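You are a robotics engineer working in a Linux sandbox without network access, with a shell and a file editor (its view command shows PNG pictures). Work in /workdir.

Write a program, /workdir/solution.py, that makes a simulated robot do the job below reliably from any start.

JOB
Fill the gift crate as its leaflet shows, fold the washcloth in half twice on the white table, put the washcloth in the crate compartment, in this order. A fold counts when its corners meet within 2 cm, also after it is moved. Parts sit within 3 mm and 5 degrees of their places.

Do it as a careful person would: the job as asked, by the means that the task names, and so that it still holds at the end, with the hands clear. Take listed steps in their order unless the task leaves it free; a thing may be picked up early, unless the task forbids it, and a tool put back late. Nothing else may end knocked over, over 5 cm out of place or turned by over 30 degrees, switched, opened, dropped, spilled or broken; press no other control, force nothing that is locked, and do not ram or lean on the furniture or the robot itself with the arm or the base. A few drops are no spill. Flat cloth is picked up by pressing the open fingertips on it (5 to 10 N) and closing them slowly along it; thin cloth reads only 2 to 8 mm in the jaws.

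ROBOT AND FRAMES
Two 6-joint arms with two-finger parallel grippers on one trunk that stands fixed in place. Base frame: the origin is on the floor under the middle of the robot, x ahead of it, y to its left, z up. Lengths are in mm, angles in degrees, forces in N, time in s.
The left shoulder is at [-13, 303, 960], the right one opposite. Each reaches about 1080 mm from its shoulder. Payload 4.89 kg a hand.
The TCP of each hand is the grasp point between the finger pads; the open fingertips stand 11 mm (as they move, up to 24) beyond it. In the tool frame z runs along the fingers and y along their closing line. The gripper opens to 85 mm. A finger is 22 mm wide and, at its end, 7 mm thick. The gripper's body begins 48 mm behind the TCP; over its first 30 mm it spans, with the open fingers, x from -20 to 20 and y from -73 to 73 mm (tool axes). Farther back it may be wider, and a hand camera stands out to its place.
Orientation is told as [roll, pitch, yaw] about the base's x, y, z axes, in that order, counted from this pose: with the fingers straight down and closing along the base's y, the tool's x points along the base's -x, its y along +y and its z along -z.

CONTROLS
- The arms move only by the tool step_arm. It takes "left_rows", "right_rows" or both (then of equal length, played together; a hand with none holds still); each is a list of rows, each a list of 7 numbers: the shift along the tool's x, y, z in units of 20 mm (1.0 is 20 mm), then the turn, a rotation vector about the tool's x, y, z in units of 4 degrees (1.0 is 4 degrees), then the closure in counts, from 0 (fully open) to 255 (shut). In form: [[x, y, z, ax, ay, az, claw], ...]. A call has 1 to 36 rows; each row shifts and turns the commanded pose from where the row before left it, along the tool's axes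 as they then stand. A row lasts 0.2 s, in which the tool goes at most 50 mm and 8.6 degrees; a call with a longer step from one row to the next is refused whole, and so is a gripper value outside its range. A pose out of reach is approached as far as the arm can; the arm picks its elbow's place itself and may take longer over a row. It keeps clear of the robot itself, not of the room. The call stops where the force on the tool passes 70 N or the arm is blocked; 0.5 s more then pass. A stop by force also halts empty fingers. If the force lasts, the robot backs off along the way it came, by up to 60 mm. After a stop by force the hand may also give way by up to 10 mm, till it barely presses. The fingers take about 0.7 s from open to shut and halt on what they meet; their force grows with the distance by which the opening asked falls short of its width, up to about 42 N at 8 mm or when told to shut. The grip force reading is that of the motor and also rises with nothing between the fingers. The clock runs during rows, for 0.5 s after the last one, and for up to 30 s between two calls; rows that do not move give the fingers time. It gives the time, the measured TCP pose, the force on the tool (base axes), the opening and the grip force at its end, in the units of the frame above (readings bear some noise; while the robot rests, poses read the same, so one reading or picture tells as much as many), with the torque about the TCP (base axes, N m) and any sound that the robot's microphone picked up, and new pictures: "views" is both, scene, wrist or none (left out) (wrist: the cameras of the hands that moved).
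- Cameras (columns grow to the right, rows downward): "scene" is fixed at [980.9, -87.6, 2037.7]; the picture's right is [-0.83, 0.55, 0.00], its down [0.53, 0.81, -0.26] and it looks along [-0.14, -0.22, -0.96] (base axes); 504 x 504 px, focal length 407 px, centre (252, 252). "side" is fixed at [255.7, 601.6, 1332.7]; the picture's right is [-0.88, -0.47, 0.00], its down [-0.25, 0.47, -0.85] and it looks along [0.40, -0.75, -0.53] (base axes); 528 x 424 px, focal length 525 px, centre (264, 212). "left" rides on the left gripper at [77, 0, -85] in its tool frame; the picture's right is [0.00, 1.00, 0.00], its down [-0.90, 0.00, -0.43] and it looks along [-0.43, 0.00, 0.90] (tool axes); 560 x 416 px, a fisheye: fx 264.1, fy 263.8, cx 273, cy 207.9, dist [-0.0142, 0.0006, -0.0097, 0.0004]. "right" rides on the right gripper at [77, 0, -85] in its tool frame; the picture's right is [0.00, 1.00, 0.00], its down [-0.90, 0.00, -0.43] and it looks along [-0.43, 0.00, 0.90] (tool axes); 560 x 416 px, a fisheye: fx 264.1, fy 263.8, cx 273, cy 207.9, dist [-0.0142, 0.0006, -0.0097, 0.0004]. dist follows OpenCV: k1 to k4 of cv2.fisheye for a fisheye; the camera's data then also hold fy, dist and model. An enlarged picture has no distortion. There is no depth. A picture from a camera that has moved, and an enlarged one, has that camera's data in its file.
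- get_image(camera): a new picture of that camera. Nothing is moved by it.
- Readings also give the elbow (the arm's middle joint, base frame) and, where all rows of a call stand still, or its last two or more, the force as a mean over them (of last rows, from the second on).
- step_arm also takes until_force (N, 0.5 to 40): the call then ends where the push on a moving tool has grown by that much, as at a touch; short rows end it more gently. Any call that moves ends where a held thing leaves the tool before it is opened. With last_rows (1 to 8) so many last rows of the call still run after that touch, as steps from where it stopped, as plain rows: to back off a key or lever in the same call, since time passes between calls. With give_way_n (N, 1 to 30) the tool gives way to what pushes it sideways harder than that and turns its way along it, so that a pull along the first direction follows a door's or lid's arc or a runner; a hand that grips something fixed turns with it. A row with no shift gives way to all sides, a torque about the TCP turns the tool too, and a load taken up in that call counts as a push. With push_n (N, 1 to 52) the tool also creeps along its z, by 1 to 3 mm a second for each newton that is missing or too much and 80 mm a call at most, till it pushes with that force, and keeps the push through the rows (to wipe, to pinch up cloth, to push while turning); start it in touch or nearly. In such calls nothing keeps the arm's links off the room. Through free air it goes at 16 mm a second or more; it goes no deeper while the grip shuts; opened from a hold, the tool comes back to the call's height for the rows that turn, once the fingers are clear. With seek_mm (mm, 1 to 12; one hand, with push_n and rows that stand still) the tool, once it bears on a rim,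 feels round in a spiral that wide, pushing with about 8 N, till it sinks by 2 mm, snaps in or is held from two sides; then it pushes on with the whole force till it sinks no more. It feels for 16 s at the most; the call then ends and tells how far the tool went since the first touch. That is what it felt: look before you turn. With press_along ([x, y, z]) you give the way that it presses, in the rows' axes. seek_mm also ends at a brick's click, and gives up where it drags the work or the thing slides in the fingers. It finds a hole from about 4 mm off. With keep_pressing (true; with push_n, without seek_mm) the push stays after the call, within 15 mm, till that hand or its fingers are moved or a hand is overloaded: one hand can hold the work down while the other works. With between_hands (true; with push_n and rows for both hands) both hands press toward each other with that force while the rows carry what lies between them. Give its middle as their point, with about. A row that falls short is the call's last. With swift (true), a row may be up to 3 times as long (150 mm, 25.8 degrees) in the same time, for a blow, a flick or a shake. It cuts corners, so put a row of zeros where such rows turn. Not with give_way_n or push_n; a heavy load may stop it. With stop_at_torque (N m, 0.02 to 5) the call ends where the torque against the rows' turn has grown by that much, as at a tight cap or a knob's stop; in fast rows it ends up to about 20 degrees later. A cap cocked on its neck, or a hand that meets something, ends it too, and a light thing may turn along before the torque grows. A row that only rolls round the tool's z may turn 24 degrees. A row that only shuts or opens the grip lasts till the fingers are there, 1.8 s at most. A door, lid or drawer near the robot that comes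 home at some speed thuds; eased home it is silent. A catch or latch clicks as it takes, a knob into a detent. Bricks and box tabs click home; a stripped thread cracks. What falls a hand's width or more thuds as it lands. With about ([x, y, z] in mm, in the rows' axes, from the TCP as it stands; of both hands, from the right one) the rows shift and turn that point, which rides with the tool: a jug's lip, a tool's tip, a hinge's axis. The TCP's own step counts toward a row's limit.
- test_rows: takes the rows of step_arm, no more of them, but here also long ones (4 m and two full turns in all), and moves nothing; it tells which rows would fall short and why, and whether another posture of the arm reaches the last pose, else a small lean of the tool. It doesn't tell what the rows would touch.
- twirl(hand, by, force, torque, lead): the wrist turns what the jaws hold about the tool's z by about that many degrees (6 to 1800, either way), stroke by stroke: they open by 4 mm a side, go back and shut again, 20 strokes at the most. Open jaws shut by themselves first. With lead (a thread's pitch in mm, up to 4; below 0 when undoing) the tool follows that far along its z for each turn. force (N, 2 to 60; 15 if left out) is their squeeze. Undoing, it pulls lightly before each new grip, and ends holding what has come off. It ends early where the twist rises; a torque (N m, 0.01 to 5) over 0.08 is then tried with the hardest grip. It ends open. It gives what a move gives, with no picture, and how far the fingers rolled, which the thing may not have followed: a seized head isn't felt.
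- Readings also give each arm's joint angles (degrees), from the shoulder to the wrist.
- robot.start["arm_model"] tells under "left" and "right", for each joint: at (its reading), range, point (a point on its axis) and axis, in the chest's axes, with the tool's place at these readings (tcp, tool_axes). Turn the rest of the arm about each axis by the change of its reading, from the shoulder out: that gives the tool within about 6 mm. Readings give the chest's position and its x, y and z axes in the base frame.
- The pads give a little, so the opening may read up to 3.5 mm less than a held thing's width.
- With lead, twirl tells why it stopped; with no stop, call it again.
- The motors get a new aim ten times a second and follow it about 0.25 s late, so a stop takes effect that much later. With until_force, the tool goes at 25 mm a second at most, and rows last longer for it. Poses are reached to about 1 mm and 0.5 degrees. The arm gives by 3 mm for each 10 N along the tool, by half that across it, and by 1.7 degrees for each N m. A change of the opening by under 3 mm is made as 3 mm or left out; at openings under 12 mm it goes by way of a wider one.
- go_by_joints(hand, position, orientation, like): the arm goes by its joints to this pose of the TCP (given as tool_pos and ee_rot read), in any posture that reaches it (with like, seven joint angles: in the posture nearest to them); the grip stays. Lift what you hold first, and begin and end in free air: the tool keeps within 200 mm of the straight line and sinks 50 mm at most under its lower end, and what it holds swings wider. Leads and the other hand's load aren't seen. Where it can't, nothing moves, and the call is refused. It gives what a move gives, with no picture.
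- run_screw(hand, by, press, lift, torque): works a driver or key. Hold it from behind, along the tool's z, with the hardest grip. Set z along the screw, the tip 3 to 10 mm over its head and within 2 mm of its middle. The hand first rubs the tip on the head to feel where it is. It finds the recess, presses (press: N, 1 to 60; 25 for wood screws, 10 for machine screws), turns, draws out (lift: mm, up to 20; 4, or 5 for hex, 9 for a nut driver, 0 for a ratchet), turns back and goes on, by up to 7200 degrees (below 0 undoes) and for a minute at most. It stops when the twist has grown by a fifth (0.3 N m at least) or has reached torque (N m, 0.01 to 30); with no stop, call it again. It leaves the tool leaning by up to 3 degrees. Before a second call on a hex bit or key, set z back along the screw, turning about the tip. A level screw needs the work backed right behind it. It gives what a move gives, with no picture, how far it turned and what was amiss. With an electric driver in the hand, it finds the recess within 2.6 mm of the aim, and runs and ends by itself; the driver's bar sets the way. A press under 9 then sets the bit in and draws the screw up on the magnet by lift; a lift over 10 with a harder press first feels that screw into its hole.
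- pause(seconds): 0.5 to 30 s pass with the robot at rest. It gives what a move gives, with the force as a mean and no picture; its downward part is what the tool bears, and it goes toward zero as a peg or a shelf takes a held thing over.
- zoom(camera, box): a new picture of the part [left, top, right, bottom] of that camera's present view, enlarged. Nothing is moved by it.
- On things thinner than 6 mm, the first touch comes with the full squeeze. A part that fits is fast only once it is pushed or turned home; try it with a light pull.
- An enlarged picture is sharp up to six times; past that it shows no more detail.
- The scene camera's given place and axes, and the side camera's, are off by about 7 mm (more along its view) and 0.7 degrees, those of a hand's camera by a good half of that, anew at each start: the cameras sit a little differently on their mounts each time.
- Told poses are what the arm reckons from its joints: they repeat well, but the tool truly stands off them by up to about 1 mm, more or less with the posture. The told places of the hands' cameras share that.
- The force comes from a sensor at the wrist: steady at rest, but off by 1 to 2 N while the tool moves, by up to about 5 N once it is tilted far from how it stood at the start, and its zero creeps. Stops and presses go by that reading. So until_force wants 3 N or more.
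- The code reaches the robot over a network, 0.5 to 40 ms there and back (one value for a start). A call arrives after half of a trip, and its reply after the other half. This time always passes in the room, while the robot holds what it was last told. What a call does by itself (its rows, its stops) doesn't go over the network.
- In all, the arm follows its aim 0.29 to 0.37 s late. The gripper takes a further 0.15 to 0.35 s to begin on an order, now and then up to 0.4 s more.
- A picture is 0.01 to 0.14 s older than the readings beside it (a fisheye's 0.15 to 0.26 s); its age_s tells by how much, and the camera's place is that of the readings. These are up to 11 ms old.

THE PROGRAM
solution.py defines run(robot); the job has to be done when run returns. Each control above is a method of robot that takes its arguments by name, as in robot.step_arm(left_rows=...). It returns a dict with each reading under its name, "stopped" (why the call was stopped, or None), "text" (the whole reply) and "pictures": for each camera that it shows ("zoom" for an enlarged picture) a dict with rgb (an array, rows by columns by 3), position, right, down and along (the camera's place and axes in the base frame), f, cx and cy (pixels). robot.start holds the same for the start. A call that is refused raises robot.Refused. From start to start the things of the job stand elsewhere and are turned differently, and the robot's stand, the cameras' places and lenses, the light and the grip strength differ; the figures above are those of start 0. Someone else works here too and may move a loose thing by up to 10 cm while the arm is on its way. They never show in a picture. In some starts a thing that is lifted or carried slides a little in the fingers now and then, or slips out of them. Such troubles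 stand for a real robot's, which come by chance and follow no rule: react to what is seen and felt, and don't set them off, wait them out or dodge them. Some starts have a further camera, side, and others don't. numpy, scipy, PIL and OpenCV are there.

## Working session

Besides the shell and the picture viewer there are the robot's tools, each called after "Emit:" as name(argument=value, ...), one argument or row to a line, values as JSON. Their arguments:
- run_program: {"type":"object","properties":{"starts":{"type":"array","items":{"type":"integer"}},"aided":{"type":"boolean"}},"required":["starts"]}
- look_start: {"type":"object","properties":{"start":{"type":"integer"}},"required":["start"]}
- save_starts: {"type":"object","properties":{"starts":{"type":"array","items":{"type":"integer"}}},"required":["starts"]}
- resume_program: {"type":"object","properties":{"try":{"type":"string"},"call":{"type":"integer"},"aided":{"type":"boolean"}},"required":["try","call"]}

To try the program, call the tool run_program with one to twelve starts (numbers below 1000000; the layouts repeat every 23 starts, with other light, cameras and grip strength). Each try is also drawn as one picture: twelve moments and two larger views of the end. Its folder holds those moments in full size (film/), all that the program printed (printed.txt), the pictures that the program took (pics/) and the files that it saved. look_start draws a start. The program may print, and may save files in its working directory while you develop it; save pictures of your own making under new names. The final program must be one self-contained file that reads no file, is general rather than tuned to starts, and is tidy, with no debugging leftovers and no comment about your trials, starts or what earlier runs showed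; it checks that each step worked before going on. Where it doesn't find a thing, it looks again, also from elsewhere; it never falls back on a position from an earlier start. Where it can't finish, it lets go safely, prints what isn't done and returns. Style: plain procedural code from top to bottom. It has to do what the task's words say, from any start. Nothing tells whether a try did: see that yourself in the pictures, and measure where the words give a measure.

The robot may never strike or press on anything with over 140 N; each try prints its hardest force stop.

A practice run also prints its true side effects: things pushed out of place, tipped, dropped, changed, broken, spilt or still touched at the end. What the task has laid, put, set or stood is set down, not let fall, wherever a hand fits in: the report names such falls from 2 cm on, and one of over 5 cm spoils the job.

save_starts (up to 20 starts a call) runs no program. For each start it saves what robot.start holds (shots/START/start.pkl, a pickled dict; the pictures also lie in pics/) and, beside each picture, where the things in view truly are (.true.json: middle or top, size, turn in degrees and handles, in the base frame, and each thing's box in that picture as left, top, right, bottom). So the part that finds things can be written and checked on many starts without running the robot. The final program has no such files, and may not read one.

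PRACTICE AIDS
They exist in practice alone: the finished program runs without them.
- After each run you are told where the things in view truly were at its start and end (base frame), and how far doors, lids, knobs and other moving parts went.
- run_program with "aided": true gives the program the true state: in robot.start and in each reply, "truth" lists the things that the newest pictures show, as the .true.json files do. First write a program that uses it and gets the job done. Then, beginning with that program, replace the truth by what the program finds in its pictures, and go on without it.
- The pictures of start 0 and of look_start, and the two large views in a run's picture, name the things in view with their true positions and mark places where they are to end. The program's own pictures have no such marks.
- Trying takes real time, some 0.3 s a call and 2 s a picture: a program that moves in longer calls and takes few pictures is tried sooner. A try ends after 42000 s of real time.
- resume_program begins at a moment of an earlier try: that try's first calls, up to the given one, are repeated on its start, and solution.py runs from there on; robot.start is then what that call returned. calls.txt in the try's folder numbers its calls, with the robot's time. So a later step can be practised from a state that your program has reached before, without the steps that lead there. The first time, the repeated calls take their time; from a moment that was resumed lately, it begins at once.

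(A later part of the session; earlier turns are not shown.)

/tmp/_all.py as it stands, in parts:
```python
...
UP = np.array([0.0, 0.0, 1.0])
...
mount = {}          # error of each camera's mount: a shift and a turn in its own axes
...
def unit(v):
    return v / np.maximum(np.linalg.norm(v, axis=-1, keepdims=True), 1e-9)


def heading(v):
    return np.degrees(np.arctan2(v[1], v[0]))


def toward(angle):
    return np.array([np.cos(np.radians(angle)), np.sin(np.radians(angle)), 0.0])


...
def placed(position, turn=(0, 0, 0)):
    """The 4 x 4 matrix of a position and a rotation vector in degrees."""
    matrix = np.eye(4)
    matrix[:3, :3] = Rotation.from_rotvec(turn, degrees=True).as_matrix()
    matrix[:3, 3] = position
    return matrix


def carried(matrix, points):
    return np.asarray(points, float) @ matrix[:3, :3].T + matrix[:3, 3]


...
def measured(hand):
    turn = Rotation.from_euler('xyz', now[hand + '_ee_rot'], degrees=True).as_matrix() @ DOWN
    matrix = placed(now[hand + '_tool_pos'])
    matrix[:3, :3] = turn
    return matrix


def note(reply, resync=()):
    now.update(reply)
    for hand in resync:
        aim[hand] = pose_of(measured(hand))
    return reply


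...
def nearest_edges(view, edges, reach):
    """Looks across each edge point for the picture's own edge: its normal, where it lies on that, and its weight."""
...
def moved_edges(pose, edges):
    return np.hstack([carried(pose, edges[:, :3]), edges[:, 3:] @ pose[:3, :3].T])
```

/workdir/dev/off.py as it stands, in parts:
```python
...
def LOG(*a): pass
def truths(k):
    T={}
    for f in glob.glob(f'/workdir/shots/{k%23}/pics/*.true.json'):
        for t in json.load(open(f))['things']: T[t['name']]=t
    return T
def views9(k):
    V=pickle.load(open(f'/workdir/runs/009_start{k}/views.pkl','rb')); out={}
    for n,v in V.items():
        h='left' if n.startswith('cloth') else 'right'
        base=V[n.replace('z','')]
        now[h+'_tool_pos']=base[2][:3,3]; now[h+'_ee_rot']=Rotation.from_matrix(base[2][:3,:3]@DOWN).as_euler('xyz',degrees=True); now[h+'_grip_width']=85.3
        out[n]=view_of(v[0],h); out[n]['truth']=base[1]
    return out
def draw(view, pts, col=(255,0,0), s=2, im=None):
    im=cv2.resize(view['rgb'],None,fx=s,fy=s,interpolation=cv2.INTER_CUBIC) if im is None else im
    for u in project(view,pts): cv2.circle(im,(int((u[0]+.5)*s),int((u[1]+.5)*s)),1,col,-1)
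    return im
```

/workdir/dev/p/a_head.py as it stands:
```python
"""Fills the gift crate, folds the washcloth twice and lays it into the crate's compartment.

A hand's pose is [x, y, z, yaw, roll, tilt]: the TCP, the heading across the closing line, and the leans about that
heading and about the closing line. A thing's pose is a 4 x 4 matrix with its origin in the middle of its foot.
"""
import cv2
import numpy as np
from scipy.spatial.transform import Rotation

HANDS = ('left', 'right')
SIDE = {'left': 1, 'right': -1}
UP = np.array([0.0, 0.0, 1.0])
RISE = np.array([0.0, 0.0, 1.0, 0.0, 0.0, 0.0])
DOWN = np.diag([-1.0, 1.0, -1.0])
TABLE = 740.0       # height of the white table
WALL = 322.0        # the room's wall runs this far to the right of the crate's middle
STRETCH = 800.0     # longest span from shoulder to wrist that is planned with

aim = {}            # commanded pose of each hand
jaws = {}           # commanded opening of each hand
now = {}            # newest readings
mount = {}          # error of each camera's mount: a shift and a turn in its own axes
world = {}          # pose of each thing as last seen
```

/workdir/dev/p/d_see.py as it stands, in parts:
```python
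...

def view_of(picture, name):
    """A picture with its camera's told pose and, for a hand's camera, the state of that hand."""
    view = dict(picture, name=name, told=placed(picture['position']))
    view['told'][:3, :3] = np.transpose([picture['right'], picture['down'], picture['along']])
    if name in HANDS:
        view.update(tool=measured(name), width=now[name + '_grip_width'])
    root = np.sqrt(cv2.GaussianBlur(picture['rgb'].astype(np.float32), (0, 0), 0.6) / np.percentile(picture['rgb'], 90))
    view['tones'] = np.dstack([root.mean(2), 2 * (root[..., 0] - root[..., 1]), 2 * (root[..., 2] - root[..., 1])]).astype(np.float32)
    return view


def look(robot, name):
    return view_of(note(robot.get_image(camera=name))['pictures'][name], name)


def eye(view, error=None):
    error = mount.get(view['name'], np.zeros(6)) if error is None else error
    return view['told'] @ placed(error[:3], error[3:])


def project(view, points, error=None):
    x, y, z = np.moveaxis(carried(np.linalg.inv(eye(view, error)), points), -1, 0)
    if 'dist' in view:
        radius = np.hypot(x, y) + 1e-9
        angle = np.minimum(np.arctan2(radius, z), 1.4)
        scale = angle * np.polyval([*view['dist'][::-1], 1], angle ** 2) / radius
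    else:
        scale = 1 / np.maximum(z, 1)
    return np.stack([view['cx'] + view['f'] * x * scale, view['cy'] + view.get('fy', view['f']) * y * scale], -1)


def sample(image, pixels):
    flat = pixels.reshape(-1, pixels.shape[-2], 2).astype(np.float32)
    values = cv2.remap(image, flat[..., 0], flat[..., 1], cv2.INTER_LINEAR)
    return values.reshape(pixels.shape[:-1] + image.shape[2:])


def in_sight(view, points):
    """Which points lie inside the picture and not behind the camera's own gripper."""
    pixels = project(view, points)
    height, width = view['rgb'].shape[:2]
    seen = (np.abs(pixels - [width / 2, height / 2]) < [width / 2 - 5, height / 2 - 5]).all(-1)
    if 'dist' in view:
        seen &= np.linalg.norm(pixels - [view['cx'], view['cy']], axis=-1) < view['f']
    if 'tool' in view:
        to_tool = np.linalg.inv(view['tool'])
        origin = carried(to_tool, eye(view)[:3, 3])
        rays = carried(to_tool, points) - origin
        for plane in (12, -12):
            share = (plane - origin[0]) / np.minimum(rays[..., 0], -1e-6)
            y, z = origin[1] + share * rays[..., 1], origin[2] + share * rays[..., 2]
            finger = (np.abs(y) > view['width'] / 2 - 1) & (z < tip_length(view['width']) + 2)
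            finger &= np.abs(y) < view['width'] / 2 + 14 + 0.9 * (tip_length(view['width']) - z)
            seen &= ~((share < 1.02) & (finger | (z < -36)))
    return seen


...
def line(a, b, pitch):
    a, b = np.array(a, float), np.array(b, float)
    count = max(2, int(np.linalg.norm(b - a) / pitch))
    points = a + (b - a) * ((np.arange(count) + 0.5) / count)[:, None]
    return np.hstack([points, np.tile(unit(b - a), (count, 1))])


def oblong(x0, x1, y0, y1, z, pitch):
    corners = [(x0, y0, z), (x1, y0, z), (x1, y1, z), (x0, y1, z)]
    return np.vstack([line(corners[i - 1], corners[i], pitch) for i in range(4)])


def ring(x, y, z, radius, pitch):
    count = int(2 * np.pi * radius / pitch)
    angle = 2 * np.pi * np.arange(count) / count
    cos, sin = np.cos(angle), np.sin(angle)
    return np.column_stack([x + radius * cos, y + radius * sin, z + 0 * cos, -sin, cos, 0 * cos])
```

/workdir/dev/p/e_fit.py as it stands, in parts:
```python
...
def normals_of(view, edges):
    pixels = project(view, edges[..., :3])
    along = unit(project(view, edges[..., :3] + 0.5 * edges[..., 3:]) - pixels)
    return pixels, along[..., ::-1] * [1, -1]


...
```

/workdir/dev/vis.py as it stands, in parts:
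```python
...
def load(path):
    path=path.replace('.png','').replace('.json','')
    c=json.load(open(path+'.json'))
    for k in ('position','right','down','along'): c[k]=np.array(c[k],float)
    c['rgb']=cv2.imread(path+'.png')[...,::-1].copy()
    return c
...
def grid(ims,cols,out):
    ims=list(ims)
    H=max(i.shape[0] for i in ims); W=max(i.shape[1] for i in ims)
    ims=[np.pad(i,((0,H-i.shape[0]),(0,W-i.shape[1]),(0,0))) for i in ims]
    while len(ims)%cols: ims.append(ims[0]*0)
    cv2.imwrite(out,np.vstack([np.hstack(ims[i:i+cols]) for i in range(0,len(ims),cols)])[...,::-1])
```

View /tmp/a.png

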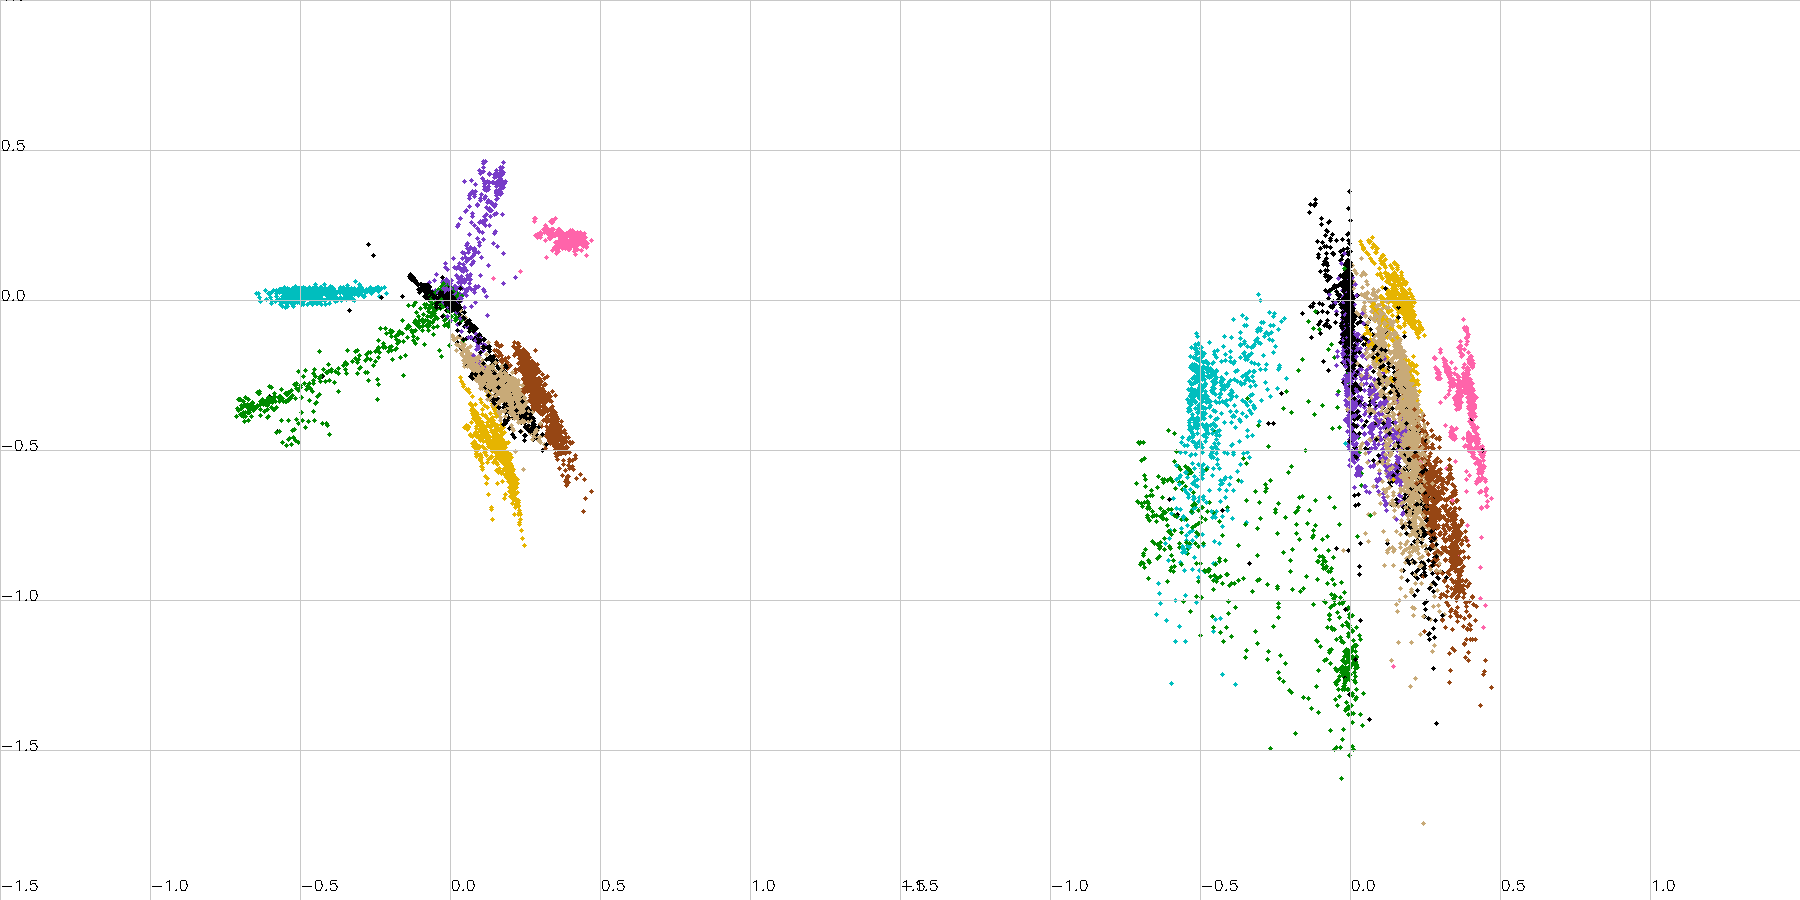

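```bash
cd /workdir/dev; cat >> p/d_see.py <<'E'

def box_edges(x, y, height, origin, outline_only):
    """The edges of a box that can be seen from the origin."""
    centre, half = np.array([0, 0, height / 2]), np.array([x, y, height]) / 2
    edges = []
    for i, j, k in ((0, 1, 2), (1, 2, 0), (2, 0, 1)):
        for a in (-1, 1):
            for b in (-1, 1):
                faces = int(a * (origin - centre)[i] > half[i]) + int(b * (origin - centre)[j] > half[j])
                if faces == 1 or faces == 2 and not outline_only:
                    middle = centre + a * half * np.eye(3)[i] + b * half * np.eye(3)[j]
                    edges.append(line(middle - (half[k] - 2) * np.eye(3)[k], middle + (half[k] - 2) * np.eye(3)[k], 3))
    return np.vstack(edges)


def drum_edges(drums, origin):
    """The edges of stacked cylinders (bottom, top, radius) that can be seen from the origin."""
    edges = []
    distance = np.hypot(*origin[:2])
    for bottom, top, radius in drums:
        for z in (bottom, top):
            rim = ring(0, 0, z, radius, 2.5)
            whole = z == drums[-1][1] < origin[2] or z == 0 > origin[2]
            edges.append(rim[whole | (rim[:, :2] @ origin[:2] > radius ** 2)])
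        if distance > radius * 1.2:
            for side in (-1, 1):
                foot = radius * toward(heading(origin) + side * np.degrees(np.arccos(radius / distance)))
                edges.append(line(foot + UP * bottom, foot + UP * top, 3))
    return np.vstack(edges)

E
cat > /tmp/t.py <<'E'
exec(open('/workdir/dev/off.py').read())
M={0:[-3.16,3.53,-3.55,-.32,.51,-.61],2:[.32,-1.99,5.5,.24,.06,-.33]}
def shape(n,o):
    if n=='dish': return np.vstack([box_edges(90,56,20,o,False),oblong(-37,37,-23.5,23.5,20,3),oblong(-37,37,-23.5,23.5,14,3)])
    if n=='honey': return box_edges(71.4,44.4,24.7,o,True)
    return drum_edges({'jar':[(0,44,21),(44,56,21)],'tablet':[(0,24,24)],'vial':[(0,44,13),(52,64,9)]}[n],o)
ims=[]
for k in (0,2):
    V=views9(k); T=truths(k); mount['right']=np.array(M[k])
    for n in ('dish','honey','jar','vial'):
        t=[t for m,t in T.items() if n in m][0]; v=V[n+'z']
        P=placed([*t['centre'][:2],740],(0,0,t['yaw']))
        for reach in (14,14,8,4,3):
            E0=shape(n,carried(np.linalg.inv(P),eye(v)[:3,3])); nn,tt,w=nearest_edges(v,moved_edges(P,E0),reach)
            f=lambda d: w*(np.einsum('ij,ij->i',nn,project(v,carried(P@placed([d[0],d[1],0],(0,0,d[2])),E0[:,:3])))-tt)
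            from scipy.optimize import least_squares
            d=least_squares(lambda d: np.r_[f(d),d*.1],np.zeros(3),loss='cauchy',f_scale=reach/4).x; P=P@placed([d[0],d[1],0],(0,0,d[2]))
        print(k,n,P[:2,3]-t['centre'][:2])
        im=draw(v,carried(P,E0[:,:3]),s=1.2); ims.append(im[90:560,100:570])
grid(ims,4,'/tmp/a.png')
V=views9(2); mount['right']=np.array(M[2]); C=np.array([875,-267,740.]); ims=[]
for n in ('calz0','calz1','calz2'):
    im=None
    for z,c in ((20,(255,0,0)),(12,(0,255,0)),(6,(0,0,255))): im=draw(V[n],oblong(-69,-11,-120,-28,z,6)[:,:3]+C,c,s=2,im=im)
    u=project(V[n],C+[-40,-74,20])*2; ims.append(im[max(0,int(u[1])-280):int(u[1])+280,max(0,int(u[0])-280):int(u[0])+280])
grid(ims,3,'/tmp/b.png')
E
python3 /tmp/t.py
```

```text
0 dish [ 2.68 -0.35]
0 honey [-0.35 -2.39]
0 jar [-4.09 -0.25]
0 vial [2.   0.54]
2 dish [ 0.99 -0.11]
2 honey [ 1.06 -1.47]
2 jar [0.04 0.08]
2 vial [ 0.66 -1.05]
```

View /tmp/a.png

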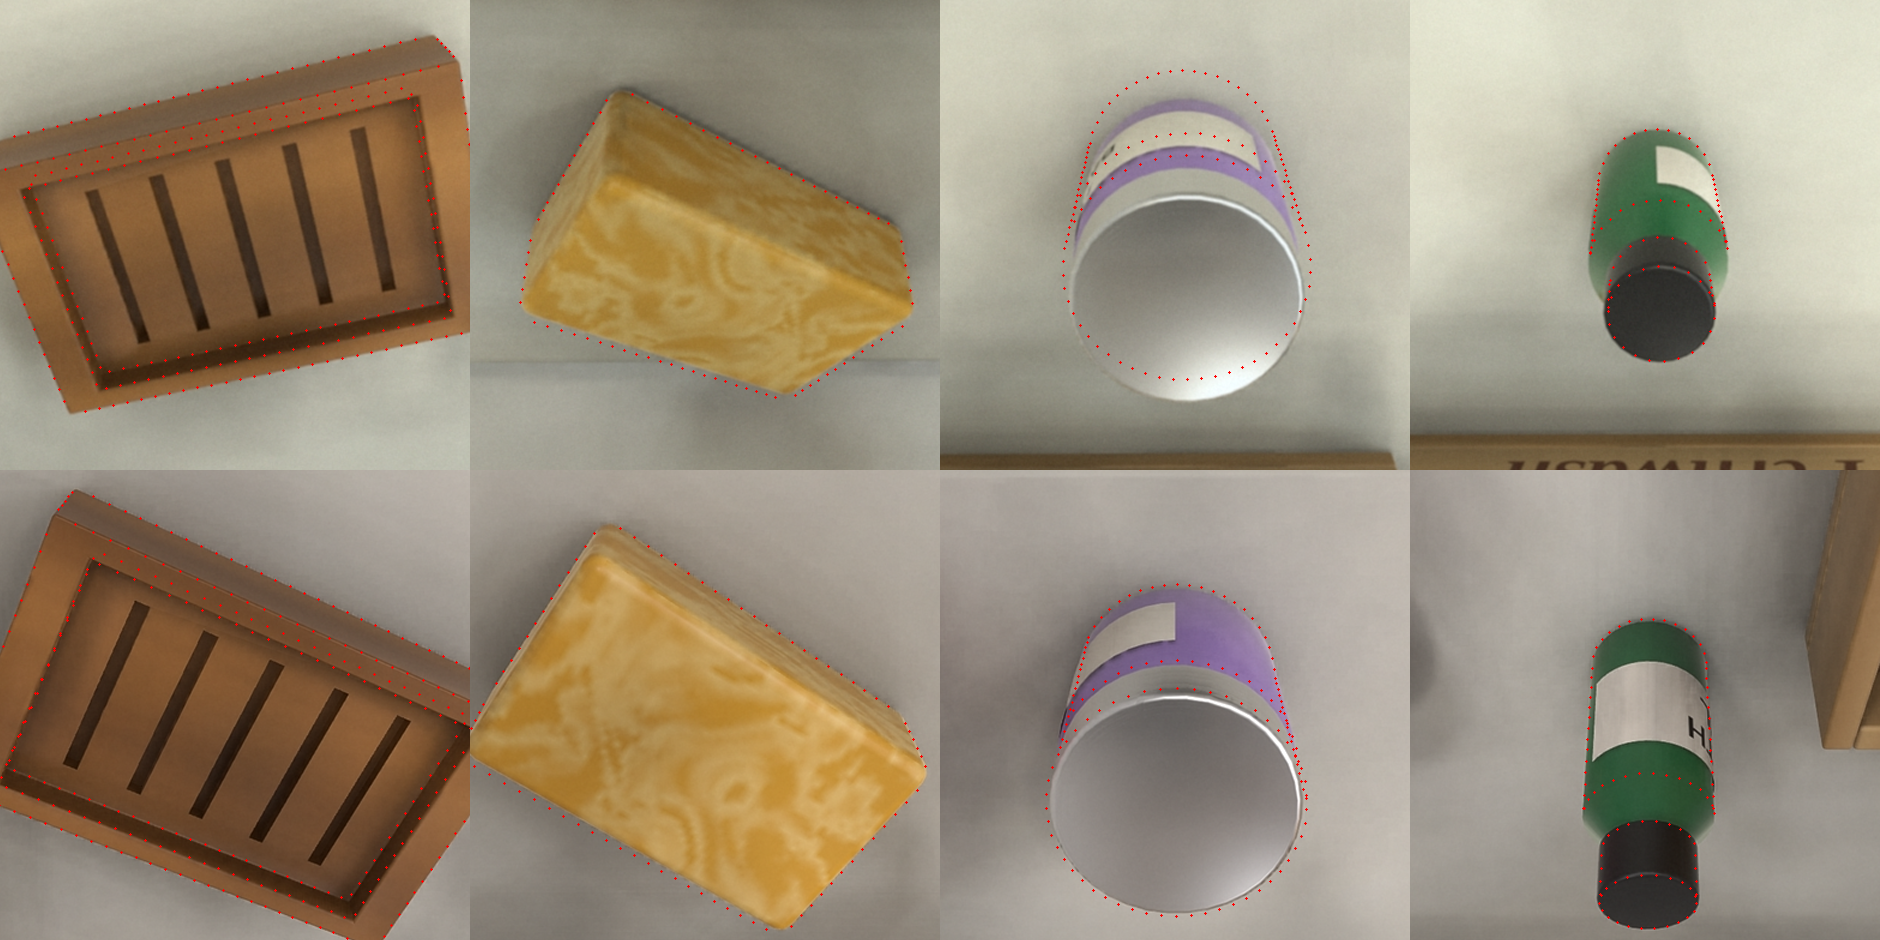

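View /tmp/b.png

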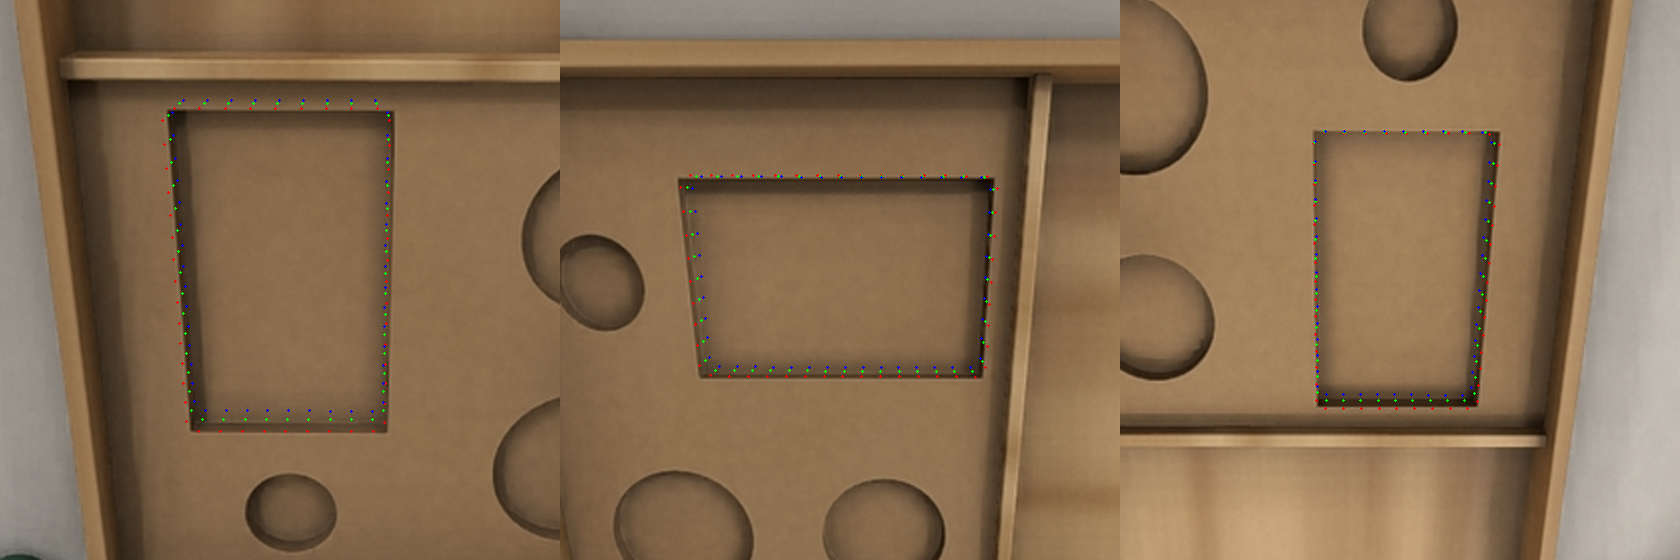

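```bash
cd /workdir/dev; python3 - <<'E'
s=open('p/a_head.py').read()
s=s.replace('''aim = {} ''','''# The parts in the leaflet's order: size, height at which each is gripped, and its seat in the crate's axes.
SIZE = {'dish': (90, 56, 20), 'soap': (72, 45, 25), 'jar': (42, 42, 56), 'tablet': (48, 48, 24), 'vial': (26, 26, 64)}
GRIP_AT = {'dish': 15, 'soap': 17, 'jar': 38, 'tablet': 17, 'vial': 35}
SEAT = {'dish': (-40, -74, 14), 'soap': (-40, -74, 28), 'jar': (46, -60, 14), 'tablet': (46, -132, 14), 'vial': (-40, -148, 14)}
DRUMS = {'jar': ((0, 44, 21), (44, 55.4, 20.7)), 'tablet': ((0, 23.4, 23.8),), 'vial': ((0, 44, 13), (52, 64, 9))}

# The crate's walls, divider, insert and floor: x from, to, y from, to, and height.
CRATE = ((-100, -94, -180, 180, 34), (94, 100, -180, 180, 34), (-100, 100, -180, -174, 34), (-100, 100, 174, 180, 34),
         (-94, 94, -20, -15, 26), (-94, 94, -174, -20, 20), (-94, 94, -15, 174, 6))

# Colours against the white of the table: hue from, to, and least strength.
COLOUR = {'dish': (-54, -25, 0.22), 'soap': (-88, -65, 0.3), 'jar': (50, 95, 0.11), 'tablet': (10, 42, 0.22),
          'vial': (-168, -125, 0.16), 'crate': (-69, -46, 0.15), 'cloth': (160, 191, 0.15)}

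aim = {} ''')
s=s.replace("error of each camera's mount: a shift and a turn in its own axes","how each camera sits off its told pose")
open('p/a_head.py','w').write(s)

s=open('p/d_see.py').read()
a=s.index('def view_of'); b=s.index('def sample')
s=s[:a]+'''def view_of(picture, name):
    """A picture with its camera's told pose, its colours and edges, and the state of the hand that took it."""
    view = dict(picture, name=name, told=placed(picture['position']))
    view['told'][:3, :3] = np.transpose([picture['right'], picture['down'], picture['along']])
    if name in HANDS:
        view.update(tool=measured(name), width=now[name + '_grip_width'])
    rgb = cv2.GaussianBlur(picture['rgb'].astype(np.float32), (0, 0), 0.6) + 4
    if name not in white:
        pixels = rgb[::3, ::3][rgb[::3, ::3].max(2) < 250]
        white[name] = np.median(pixels[pixels.min(1) > np.percentile(pixels.min(1), 75)], axis=0)
    rgb /= white[name]
    red, blue = np.log(rgb[..., 0] / rgb[..., 1]), np.log(rgb[..., 2] / rgb[..., 1])
    view.update(hue=np.degrees(np.arctan2(blue, red)), strength=np.hypot(red, blue) * (rgb.max(2) > 0.16))
    root = np.sqrt(rgb)
    view['tones'] = np.dstack([root.mean(2), 2 * (root[..., 0] - root[..., 1]), 2 * (root[..., 2] - root[..., 1])])
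    return view


def look(robot, name):
    if name in HANDS:
        robot.pause(seconds=0.5)
    return view_of(note(robot.get_image(camera=name))['pictures'][name], name)


def coloured(view, name):
    low, high, least = COLOUR[name]
    return (((view['hue'] - low) % 360 < high - low) & (view['strength'] > least)).astype(np.float32)


def eye(view):
    return view['told'] @ mount.get(view['name'], np.eye(4))


def project(view, points):
    x, y, z = np.moveaxis(carried(np.linalg.inv(eye(view)), points), -1, 0)
    if 'dist' in view:
        radius = np.hypot(x, y) + 1e-9
        angle = np.minimum(np.arctan2(radius, z), 1.4)
        scale = angle * np.polyval([*view['dist'][::-1], 1], angle ** 2) / radius
    else:
        scale = 1 / np.maximum(z, 1)
    return np.stack([view['cx'] + view['f'] * x * scale, view['cy'] + view.get('fy', view['f']) * y * scale], -1)


'''+s[b:]
s=s.replace("for plane in (12, -12):","for plane in (12, 0, -12):")
s+='''
def edges_of(name, origin):
    """A thing's edges in its own axes, as far as they can be seen from the origin."""
    if name in DRUMS:
        return drum_edges(DRUMS[name], origin)
    if name == 'soap':
        return box_edges(70.6, 43.6, 24.2, origin, True)
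    if name == 'dish':
        return np.vstack([box_edges(90, 56, 20, origin, True), oblong(-37, 37, -23.5, 23.5, 20, 3)])
    pockets = [ring(*SEAT[part][:2], 20, SIZE[part][0] / 2 + 1, 5) for part in DRUMS]
    return np.vstack([oblong(-100, 100, -180, 180, 34, 9), oblong(-94, 94, -174, 174, 34, 9), oblong(-69, -11, -120, -28, 20, 5),
                      line((-90, -20, 26), (90, -20, 26), 9), line((-90, -15, 26), (90, -15, 26), 9), *pockets])


def skin_of(name, origin):
    """Points on a thing that show its colour to the origin."""
    if name in ('jar', 'vial'):
        points = np.vstack([ring(0, 0, z, SIZE[name][0] / 2, 5) for z in (3, 8, 36, 41)])[:, :3]
        return points[unit(points[:, :2]) @ unit(origin[:2]) > 0.3]
    x, y, height = (200, 360, 20) if name == 'crate' else SIZE[name]
    share = 0.33 if name == 'tablet' else 0.42
    return np.array([(a * x * share, b * y * share, height) for a in np.linspace(-1, 1, 5) for b in np.linspace(-1, 1, 5)])


def finger_edges(width):
    """The outline of both open fingertips as the hand's camera sees it, in tool axes."""
    edges = []
    for side in (-1, 1):
        inner, outer, tip = side * (width / 2 + FY), side * (width / 2 + 6), FZ
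        edges += [line((11, inner + side, tip), (11, outer, tip), 0.8), line((10, inner, tip), (-10, inner, tip), 1.5),
                  line((-11, inner, tip - 2), (-11, inner, tip - 30), 2)]
    return np.vstack(edges)

FY, FZ = 0, 11
'''
open('p/d_see.py','w').write(s)
s=open('p/a_head.py').read()
s=s.replace("world = {} ","white = {}          # what white looks like to each camera\nworld = {} ")
open('p/a_head.py','w').write(s)
E
cat >> p/e_fit.py <<'E'

def adjust(sights, spread, reaches):
    """Finds the unknowns for which sights(unknowns), a list of (view, edges), lie on the pictures' edges.

    Gives the unknowns and the share of the edge points that found their edge.
    """
    unknowns = np.zeros(len(spread))
    for reach in reaches:
        found = [nearest_edges(view, edges, reach) for view, edges in sights(unknowns)]
        weight = np.concatenate([each[2] for each in found])

        def misses(values):
            return np.concatenate([np.einsum('ij,ij->i', normals, project(view, edges[:, :3])) - offsets
                                   for (view, edges), (normals, offsets, _) in zip(sights(values), found)])

        miss = misses(unknowns)
        slopes = np.transpose([(misses(unknowns + 0.01 * axis) - miss) / 0.01 for axis in np.eye(len(spread))])
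        step = np.zeros(len(spread))
        for _ in range(6):
            trust = weight / (1 + ((miss + slopes @ step) / (reach / 4)) ** 2) ** 2
            prior = np.diag(1 / np.square(spread))
            step = -np.linalg.solve(slopes.T * trust @ slopes + prior, slopes.T * trust @ miss + prior @ unknowns)
        unknowns = unknowns + step
    return unknowns, np.mean((np.abs(miss + slopes @ step) < 1) & (weight > 0.3))


def shifted(pose, plane, change):
    """The pose after a shift in the plane's x and y and a turn about its z."""
    return plane @ placed([change[0], change[1], 0], (0, 0, change[2])) @ np.linalg.inv(plane) @ pose


def visible(view, name, pose):
    origin = carried(np.linalg.inv(pose), eye(view)[:3, 3])
    edges, skin = edges_of(name, origin), skin_of(name, origin)
    return edges[in_sight(view, carried(pose, edges[:, :3]))], skin[in_sight(view, carried(pose, skin))]


def fit(view, name, pose, span, turns=(0,), plane=None):
    """Seeks a thing within span of a pose, in a plane (level if none). Gives its pose and how well it fits, 0 to 1."""
    plane = placed(pose[:3, 3]) if plane is None else plane
    if 'tensor' not in view:
        across, down = (cv2.Sobel(view['tones'], cv2.CV_32F, *order, scale=0.25) for order in ((1, 0), (0, 1)))
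        view['tensor'] = cv2.GaussianBlur(np.dstack([(a * b).sum(2) for a, b in ((across, across), (across, down), (down, down))]), (0, 0), 0.8)
    colour = coloured(view, name)
    pitch = max(span / 24, 1.6 * np.linalg.norm(pose[:3, 3] - eye(view)[:3, 3]) / view['f'])
    steps = pitch * np.arange(-int(span / pitch), int(span / pitch) + 1)
    shifts = np.stack(np.meshgrid(steps, steps), -1).reshape(-1, 2)

    def tracks(points):
        slopes = [(project(view, points + 5 * axis) - project(view, points - 5 * axis)) / 10 for axis in plane[:3, :2].T]
        return project(view, points) + shifts[:, :1, None] * slopes[0] + shifts[:, 1:, None] * slopes[1]

    best = (-1, pose)
    for turn in turns:
        turned = shifted(pose, plane, (0, 0, turn))
        edges, skin = visible(view, name, turned)
        if len(edges) < 25 or len(skin) < 4:
            continue
        edges = moved_edges(turned, edges)[::1 + len(edges) // 160]
        x, y = normals_of(view, edges)[1].T
        slope = (sample(view['tensor'], tracks(edges[:, :3])) * np.column_stack([x * x, 2 * x * y, y * y])).sum(2)
        score = np.tanh(np.sqrt(np.abs(slope)) / 0.05).mean(1) + 0.5 * sample(colour, tracks(carried(turned, skin))).mean(1)
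        if score.max() > best[0]:
            best = (score.max(), shifted(pose, plane, (*shifts[score.argmax()], turn)))
    pose = best[1]
    edges, skin = visible(view, name, pose)
    if len(edges) < 25 or len(skin) < 4:
        return pose, 0.0
    change, share = adjust(lambda values: [(view, moved_edges(shifted(pose, plane, values), edges))], (3, 3, 2), (3, 2, 2))
    pose = shifted(pose, plane, change)
    return pose, share * min(1.0, 2 * sample(colour, project(view, carried(pose, skin))).mean())


def plan_view(view, name, middle, half, height, pitch):
    """A level grid round a middle, and how much of the thing's colour the picture shows at each of its points."""
    x, y = np.meshgrid(np.arange(-half[0], half[0], pitch), np.arange(-half[1], half[1], pitch))
    grid = np.stack([middle[0] + x, middle[1] + y, TABLE + height + 0 * x], -1)
    return grid, sample(coloured(view, name), project(view, grid)) * in_sight(view, grid).astype(np.float32)


def densest(grid, share, radius):
    """The middle and long axis of the patch of that radius with the most colour, and how full it is."""
    density = cv2.GaussianBlur(share, (0, 0), 0.5 * radius / (grid[0, 1, 0] - grid[0, 0, 0]))
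    middle = grid.reshape(-1, 3)[density.argmax(), :2]
    if density.max() < 0.03:
        return middle, 0.0, 0.0
    for _ in range(4):
        points = grid[(share > 0.3) & (np.linalg.norm(grid[..., :2] - middle, axis=2) < 1.15 * radius), :2]
        if len(points) < 3:
            return middle, 0.0, 0.0
        middle = points.mean(0)
    return middle, heading(np.linalg.eigh(np.cov(points.T))[1][:, 1]), density.max()


def spot_crate(view):
    middle, angle, full = densest(*plan_view(view, 'crate', (850, -250), (300, 600), 25, 5), 200)
    if full < 0.3:
        return False
    trials = [fit(view, 'crate', placed([*middle, TABLE], (0, 0, angle + turn)), 36, np.arange(-6, 7, 1.5)) for turn in (-90, 90)]
    pose, quality = max(trials, key=lambda trial: trial[1])
    LOG('crate', view['name'], pose[:2, 3], heading(pose[:, 0]), [t[1] for t in trials])
    if quality > 0.4:
        world['crate'] = pose
    return quality > 0.4


def spot(view, name):
    """Seeks a part on the table or in the crate. If it is seen, its pose is kept."""
    length, width, height = SIZE[name]
    zone = world['crate'][:3, 3] + [-60, 110, 0]
    middle, angle, full = densest(*plan_view(view, name, zone, (200, 450), min(height, 40) / 2, 3), length * 0.6)
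    if full == 0:
        return False
    turns = (0,) if name in DRUMS else np.arange(-15, 16, 3)
    pose, quality = fit(view, name, placed([*middle, TABLE], (0, 0, angle)), 26 if name in DRUMS else 12, turns)
    LOG('spot', name, view['name'], pose[:3, 3], round(heading(pose[:, 0]), 1), 'full %.2f q %.2f' % (full, quality))
    if quality > 0.4:
        world[name] = pose
    return quality > 0.4


def calibrate(hand, views):
    """Finds how the hand's camera sits on its mount, from its open fingers and, if it is in the views, the crate."""
    crate = world['crate']
    shapes = [visible(view, 'crate', crate)[0] for view in views[1:]]

    def sights(values):
        edges = [moved_edges(views[0]['tool'], finger_edges(views[0]['width']))]
        edges += [moved_edges(shifted(crate, crate, values[6:]), shape) for shape in shapes]
        undo = np.linalg.inv(placed(values[:3], values[3:6]))
        return [(view, moved_edges(eye(view) @ undo @ np.linalg.inv(eye(view)), each)) for view, each in zip(views, edges)]

    values, share = adjust(sights, (4, 4, 4, 0.4, 0.4, 0.4, 5, 5, 2), (4, 3, 3, 2, 2, 2) if shapes else (20, 14, 8, 4, 2, 2))
    mount[hand] = mount.get(hand, np.eye(4)) @ placed(values[:3], values[3:6])
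    world['crate'] = shifted(crate, crate, values[6:])
    return share

E
cat > /tmp/t.py <<'E'
exec(open('/workdir/dev/off.py').read())
from vis import load
import time
def vec(M): return np.r_[M[:3,3],Rotation.from_matrix(M[:3,:3]).as_rotvec(degrees=True)]
TN={'dish':'bamboo soap dish','soap':'honey soap','jar':'bath salts jar','tablet':'pink bath tablet','vial':'bath oil vial'}
MS=[]
for k in range(12):
    white.clear(); mount.clear(); world.clear()
    V=views9(k); T=truths(k); C=np.array(T['white table']['top'])+[-105,-195,0]
    sc=view_of(load(f'/workdir/shots/{k}/pics/000_scene.png'),'scene')
    t0=time.time(); ok=spot_crate(sc); e0=world['crate'][:2,3]-C[:2] if ok else None; t1=time.time()-t0
    q=calibrate('right',[V['look0']]); ql=calibrate('left',[V['cloth0']]); m0=vec(mount['right']); MS+=[m0,vec(mount['left'])]
    ok2=spot_crate(V['look0'])
    q2=calibrate('right',[V[n] for n in ('look0','look0','cal0','cal1','cal2')])
    print(k,ok,e0,'%.1fs'%t1,'fingers %.2f %.2f'%(q,ql),m0,ok2,'%.2f'%q2,vec(mount['right']),world['crate'][:2,3]-C[:2],'%.2f'%heading(world['crate'][:,0]))
    o=[]
    for n in SIZE:
        for v in (V['look0'],V[n.replace('soap','honey')]):
            ok=spot(v,n); tr=[t for t in v['truth'] if t['name']==TN[n]]; tr=tr[0] if tr else T[TN[n]]
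            o.append(n[0]+('(%.1f %.1f)'%tuple(world[n][:2,3]-tr['centre'][:2]) if ok else '(--)'))
    print('      ',' '.join(o))
print(np.mean(MS,0),np.std(MS,0))
E
python3 /tmp/t.py
```

```text
0 True [ 7.61 -5.49] 0.1s fingers 0.80 0.70 [-1.72  2.62 -3.35 -0.11  0.04  0.15] True 0.91 [-3.2   3.09 -3.73 -0.43  0.42 -0.28] [ 0.74 -0.23] 0.64
       d(-0.2 -10.6) d(2.0 -0.9) s(5.0 -3.1) s(-1.0 -1.2) j(0.3 -1.7) j(1.6 -0.7) t(3.8 -2.5) t(-0.4 -0.5) v(2.0 -0.6) v(1.3 -0.6)
1 True [ 4.06 -0.62] 0.1s fingers 0.80 0.80 [ 0.56  0.45  0.92 -0.   -0.08 -0.3 ] True 0.54 [ 1.69  0.37  1.35  0.04 -0.45  0.01] [ 5.19 -1.57] -0.73
       d(7.3 1.3) d(-35.4 -13.8) s(6.1 1.0) s(0.5 0.4) j(3.4 -2.9) j(-0.5 -2.7) t(1.5 0.7) t(-0.9 -0.1) v(5.4 2.4) v(1.3 -0.2)
2 True [-22.74 -17.33] 0.1s fingers 0.80 0.65 [ 1.51 -1.96  5.73  0.07 -0.02 -0.08] False 0.20 [ 1.64 -1.89  5.73  0.11 -0.08 -0.09] [-21.65 -15.65] 7.34
       d(1.9 0.4) d(1.3 0.4) s(1.5 -0.1) s(0.9 -0.5) j(1.5 -0.2) j(0.8 0.8) t(1.0 0.5) t(1.1 -0.0) v(2.0 -0.2) v(1.2 -1.2)
3 True [-7.57 -0.19] 0.1s fingers 0.79 0.71 [-1.02 -4.83 -3.2   0.03 -0.02 -0.01] True 0.86 [-0.96 -4.84 -4.16 -0.17 -0.02  0.03] [1.21 0.76] 0.12
       d(-1.5 0.1) d(1.5 1.0) s(1.3 1.3) s(0.8 0.7) j(--) j(1.0 0.3) t(1.3 0.2) t(1.1 1.0) v(4.1 -3.1) v(1.3 1.1)
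4 True [-4.23  5.85] 0.1s fingers 0.89 0.67 [-3.56  5.22  0.28 -0.12 -0.07  0.06] True 0.93 [-3.78  7.06 -2.    0.42 -0.01 -0.05] [-1.27  0.  ] 0.10
       d(-0.7 -0.1) d(-0.3 0.2) s(-0.1 -0.0) s(-0.9 -0.2) j(-0.3 -1.8) j(-0.9 -0.5) t(0.3 -0.9) t(-0.9 0.3) v(-0.4 -0.9) v(-0.4 -0.0)
5 True [-3.42 -5.3 ] 0.1s fingers 0.79 0.80 [ 0.03  1.01  5.96 -0.01  0.07  0.01] True 0.90 [-0.67  2.27  5.73  0.26  0.2  -0.63] [-0.34 -0.99] 0.66
       d(-1.0 -1.9) d(1.4 0.2) s(1.0 -1.7) s(1.0 -0.1) j(--) j(1.6 0.0) t(3.5 -3.8) t(0.5 -1.3) v(--) v(1.5 -0.2)
6 True [ -1.19 -15.93] 0.1s fingers 0.83 0.59 [-3.24 -2.68  6.38  0.07 -0.1  -0.06] True 0.45 [-3.66 -2.54  6.3   0.12  0.06 -0.15] [5.38 4.08] -3.84
       d(0.7 3.5) d(-0.2 1.4) s(2.5 0.9) s(0.5 -0.3) j(2.8 0.4) j(-0.3 1.2) t(2.0 1.8) t(-0.0 3.3) v(1.6 0.7) v(-0.6 2.4)
7 True [27.25  4.71] 0.1s fingers 0.79 0.80 [-3.21  5.29  0.5  -0.13 -0.09 -0.12] True 0.92 [-3.29  4.43 -0.64 -0.49  0.11 -0.27] [-0.45  0.62] 0.06
       d(0.4 0.4) d(0.6 0.8) s(0.3 1.1) s(0.5 1.3) j(-0.0 1.5) j(0.5 0.1) t(0.5 0.6) t(0.0 1.5) v(1.0 -3.7) v(0.3 0.1)
8 True [ 9.61 26.12] 0.1s fingers 0.79 0.58 [-1.    3.19  4.98 -0.04 -0.03  0.03] True 0.67 [-0.07  5.73  4.41  0.5  -0.26 -0.18] [2.15 0.18] -0.43
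       d(7.4 -1.6) d(1.6 0.3) s(3.8 -0.8) s(2.2 1.2) j(2.2 1.1) j(1.3 -0.2) t(2.8 0.3) t(1.5 2.7) v(8.5 -0.6) v(2.0 0.9)
9 True [-1.33  0.26] 0.1s fingers 0.79 0.70 [-3.62 -0.44  3.97  0.02 -0.02  0.01] True 0.93 [-3.37  1.42  3.27  0.2   0.03 -0.21] [-0.06  0.58] 0.15
       d(-0.0 2.5) d(1.4 1.1) s(0.7 0.7) s(1.0 1.3) j(2.3 0.1) j(0.5 -0.3) t(0.9 0.4) t(0.0 1.2) v(1.8 0.3) v(0.5 0.1)
10 True [ 9.74 -9.04] 0.1s fingers 0.79 0.83 [-0.3   1.27  1.15 -0.01  0.1   0.09] True 0.90 [-0.29  2.28 -0.47  0.2   0.27  0.34] [-0.02  0.6 ] -0.14
       d(2.4 2.7) d(-0.7 0.7) s(1.8 1.7) s(0.5 0.2) j(-0.6 1.1) j(-0.4 0.9) t(-0.8 1.9) t(-1.5 3.7) v(1.1 -1.0) v(-1.1 3.2)
11 True [ 5.57 -1.68] 0.1s fingers 0.80 0.70 [-3.09  4.83  1.25 -0.11  0.06  0.21] True 0.93 [-3.66  3.48  0.07 -0.37  0.34 -0.36] [-1.16  0.23] 0.53
       d(-3.5 -1.2) d(-1.0 1.1) s(-0.8 -0.9) s(-0.4 1.0) j(0.9 -0.9) j(0.2 0.8) t(-0.4 -1.5) t(-1.7 0.8) v(1.7 -2.7) v(-0.8 0.8)
[-0.71  0.2   0.38 -0.02 -0.03 -0.09] [2.96 2.99 4.25 0.07 0.09 0.18]
```

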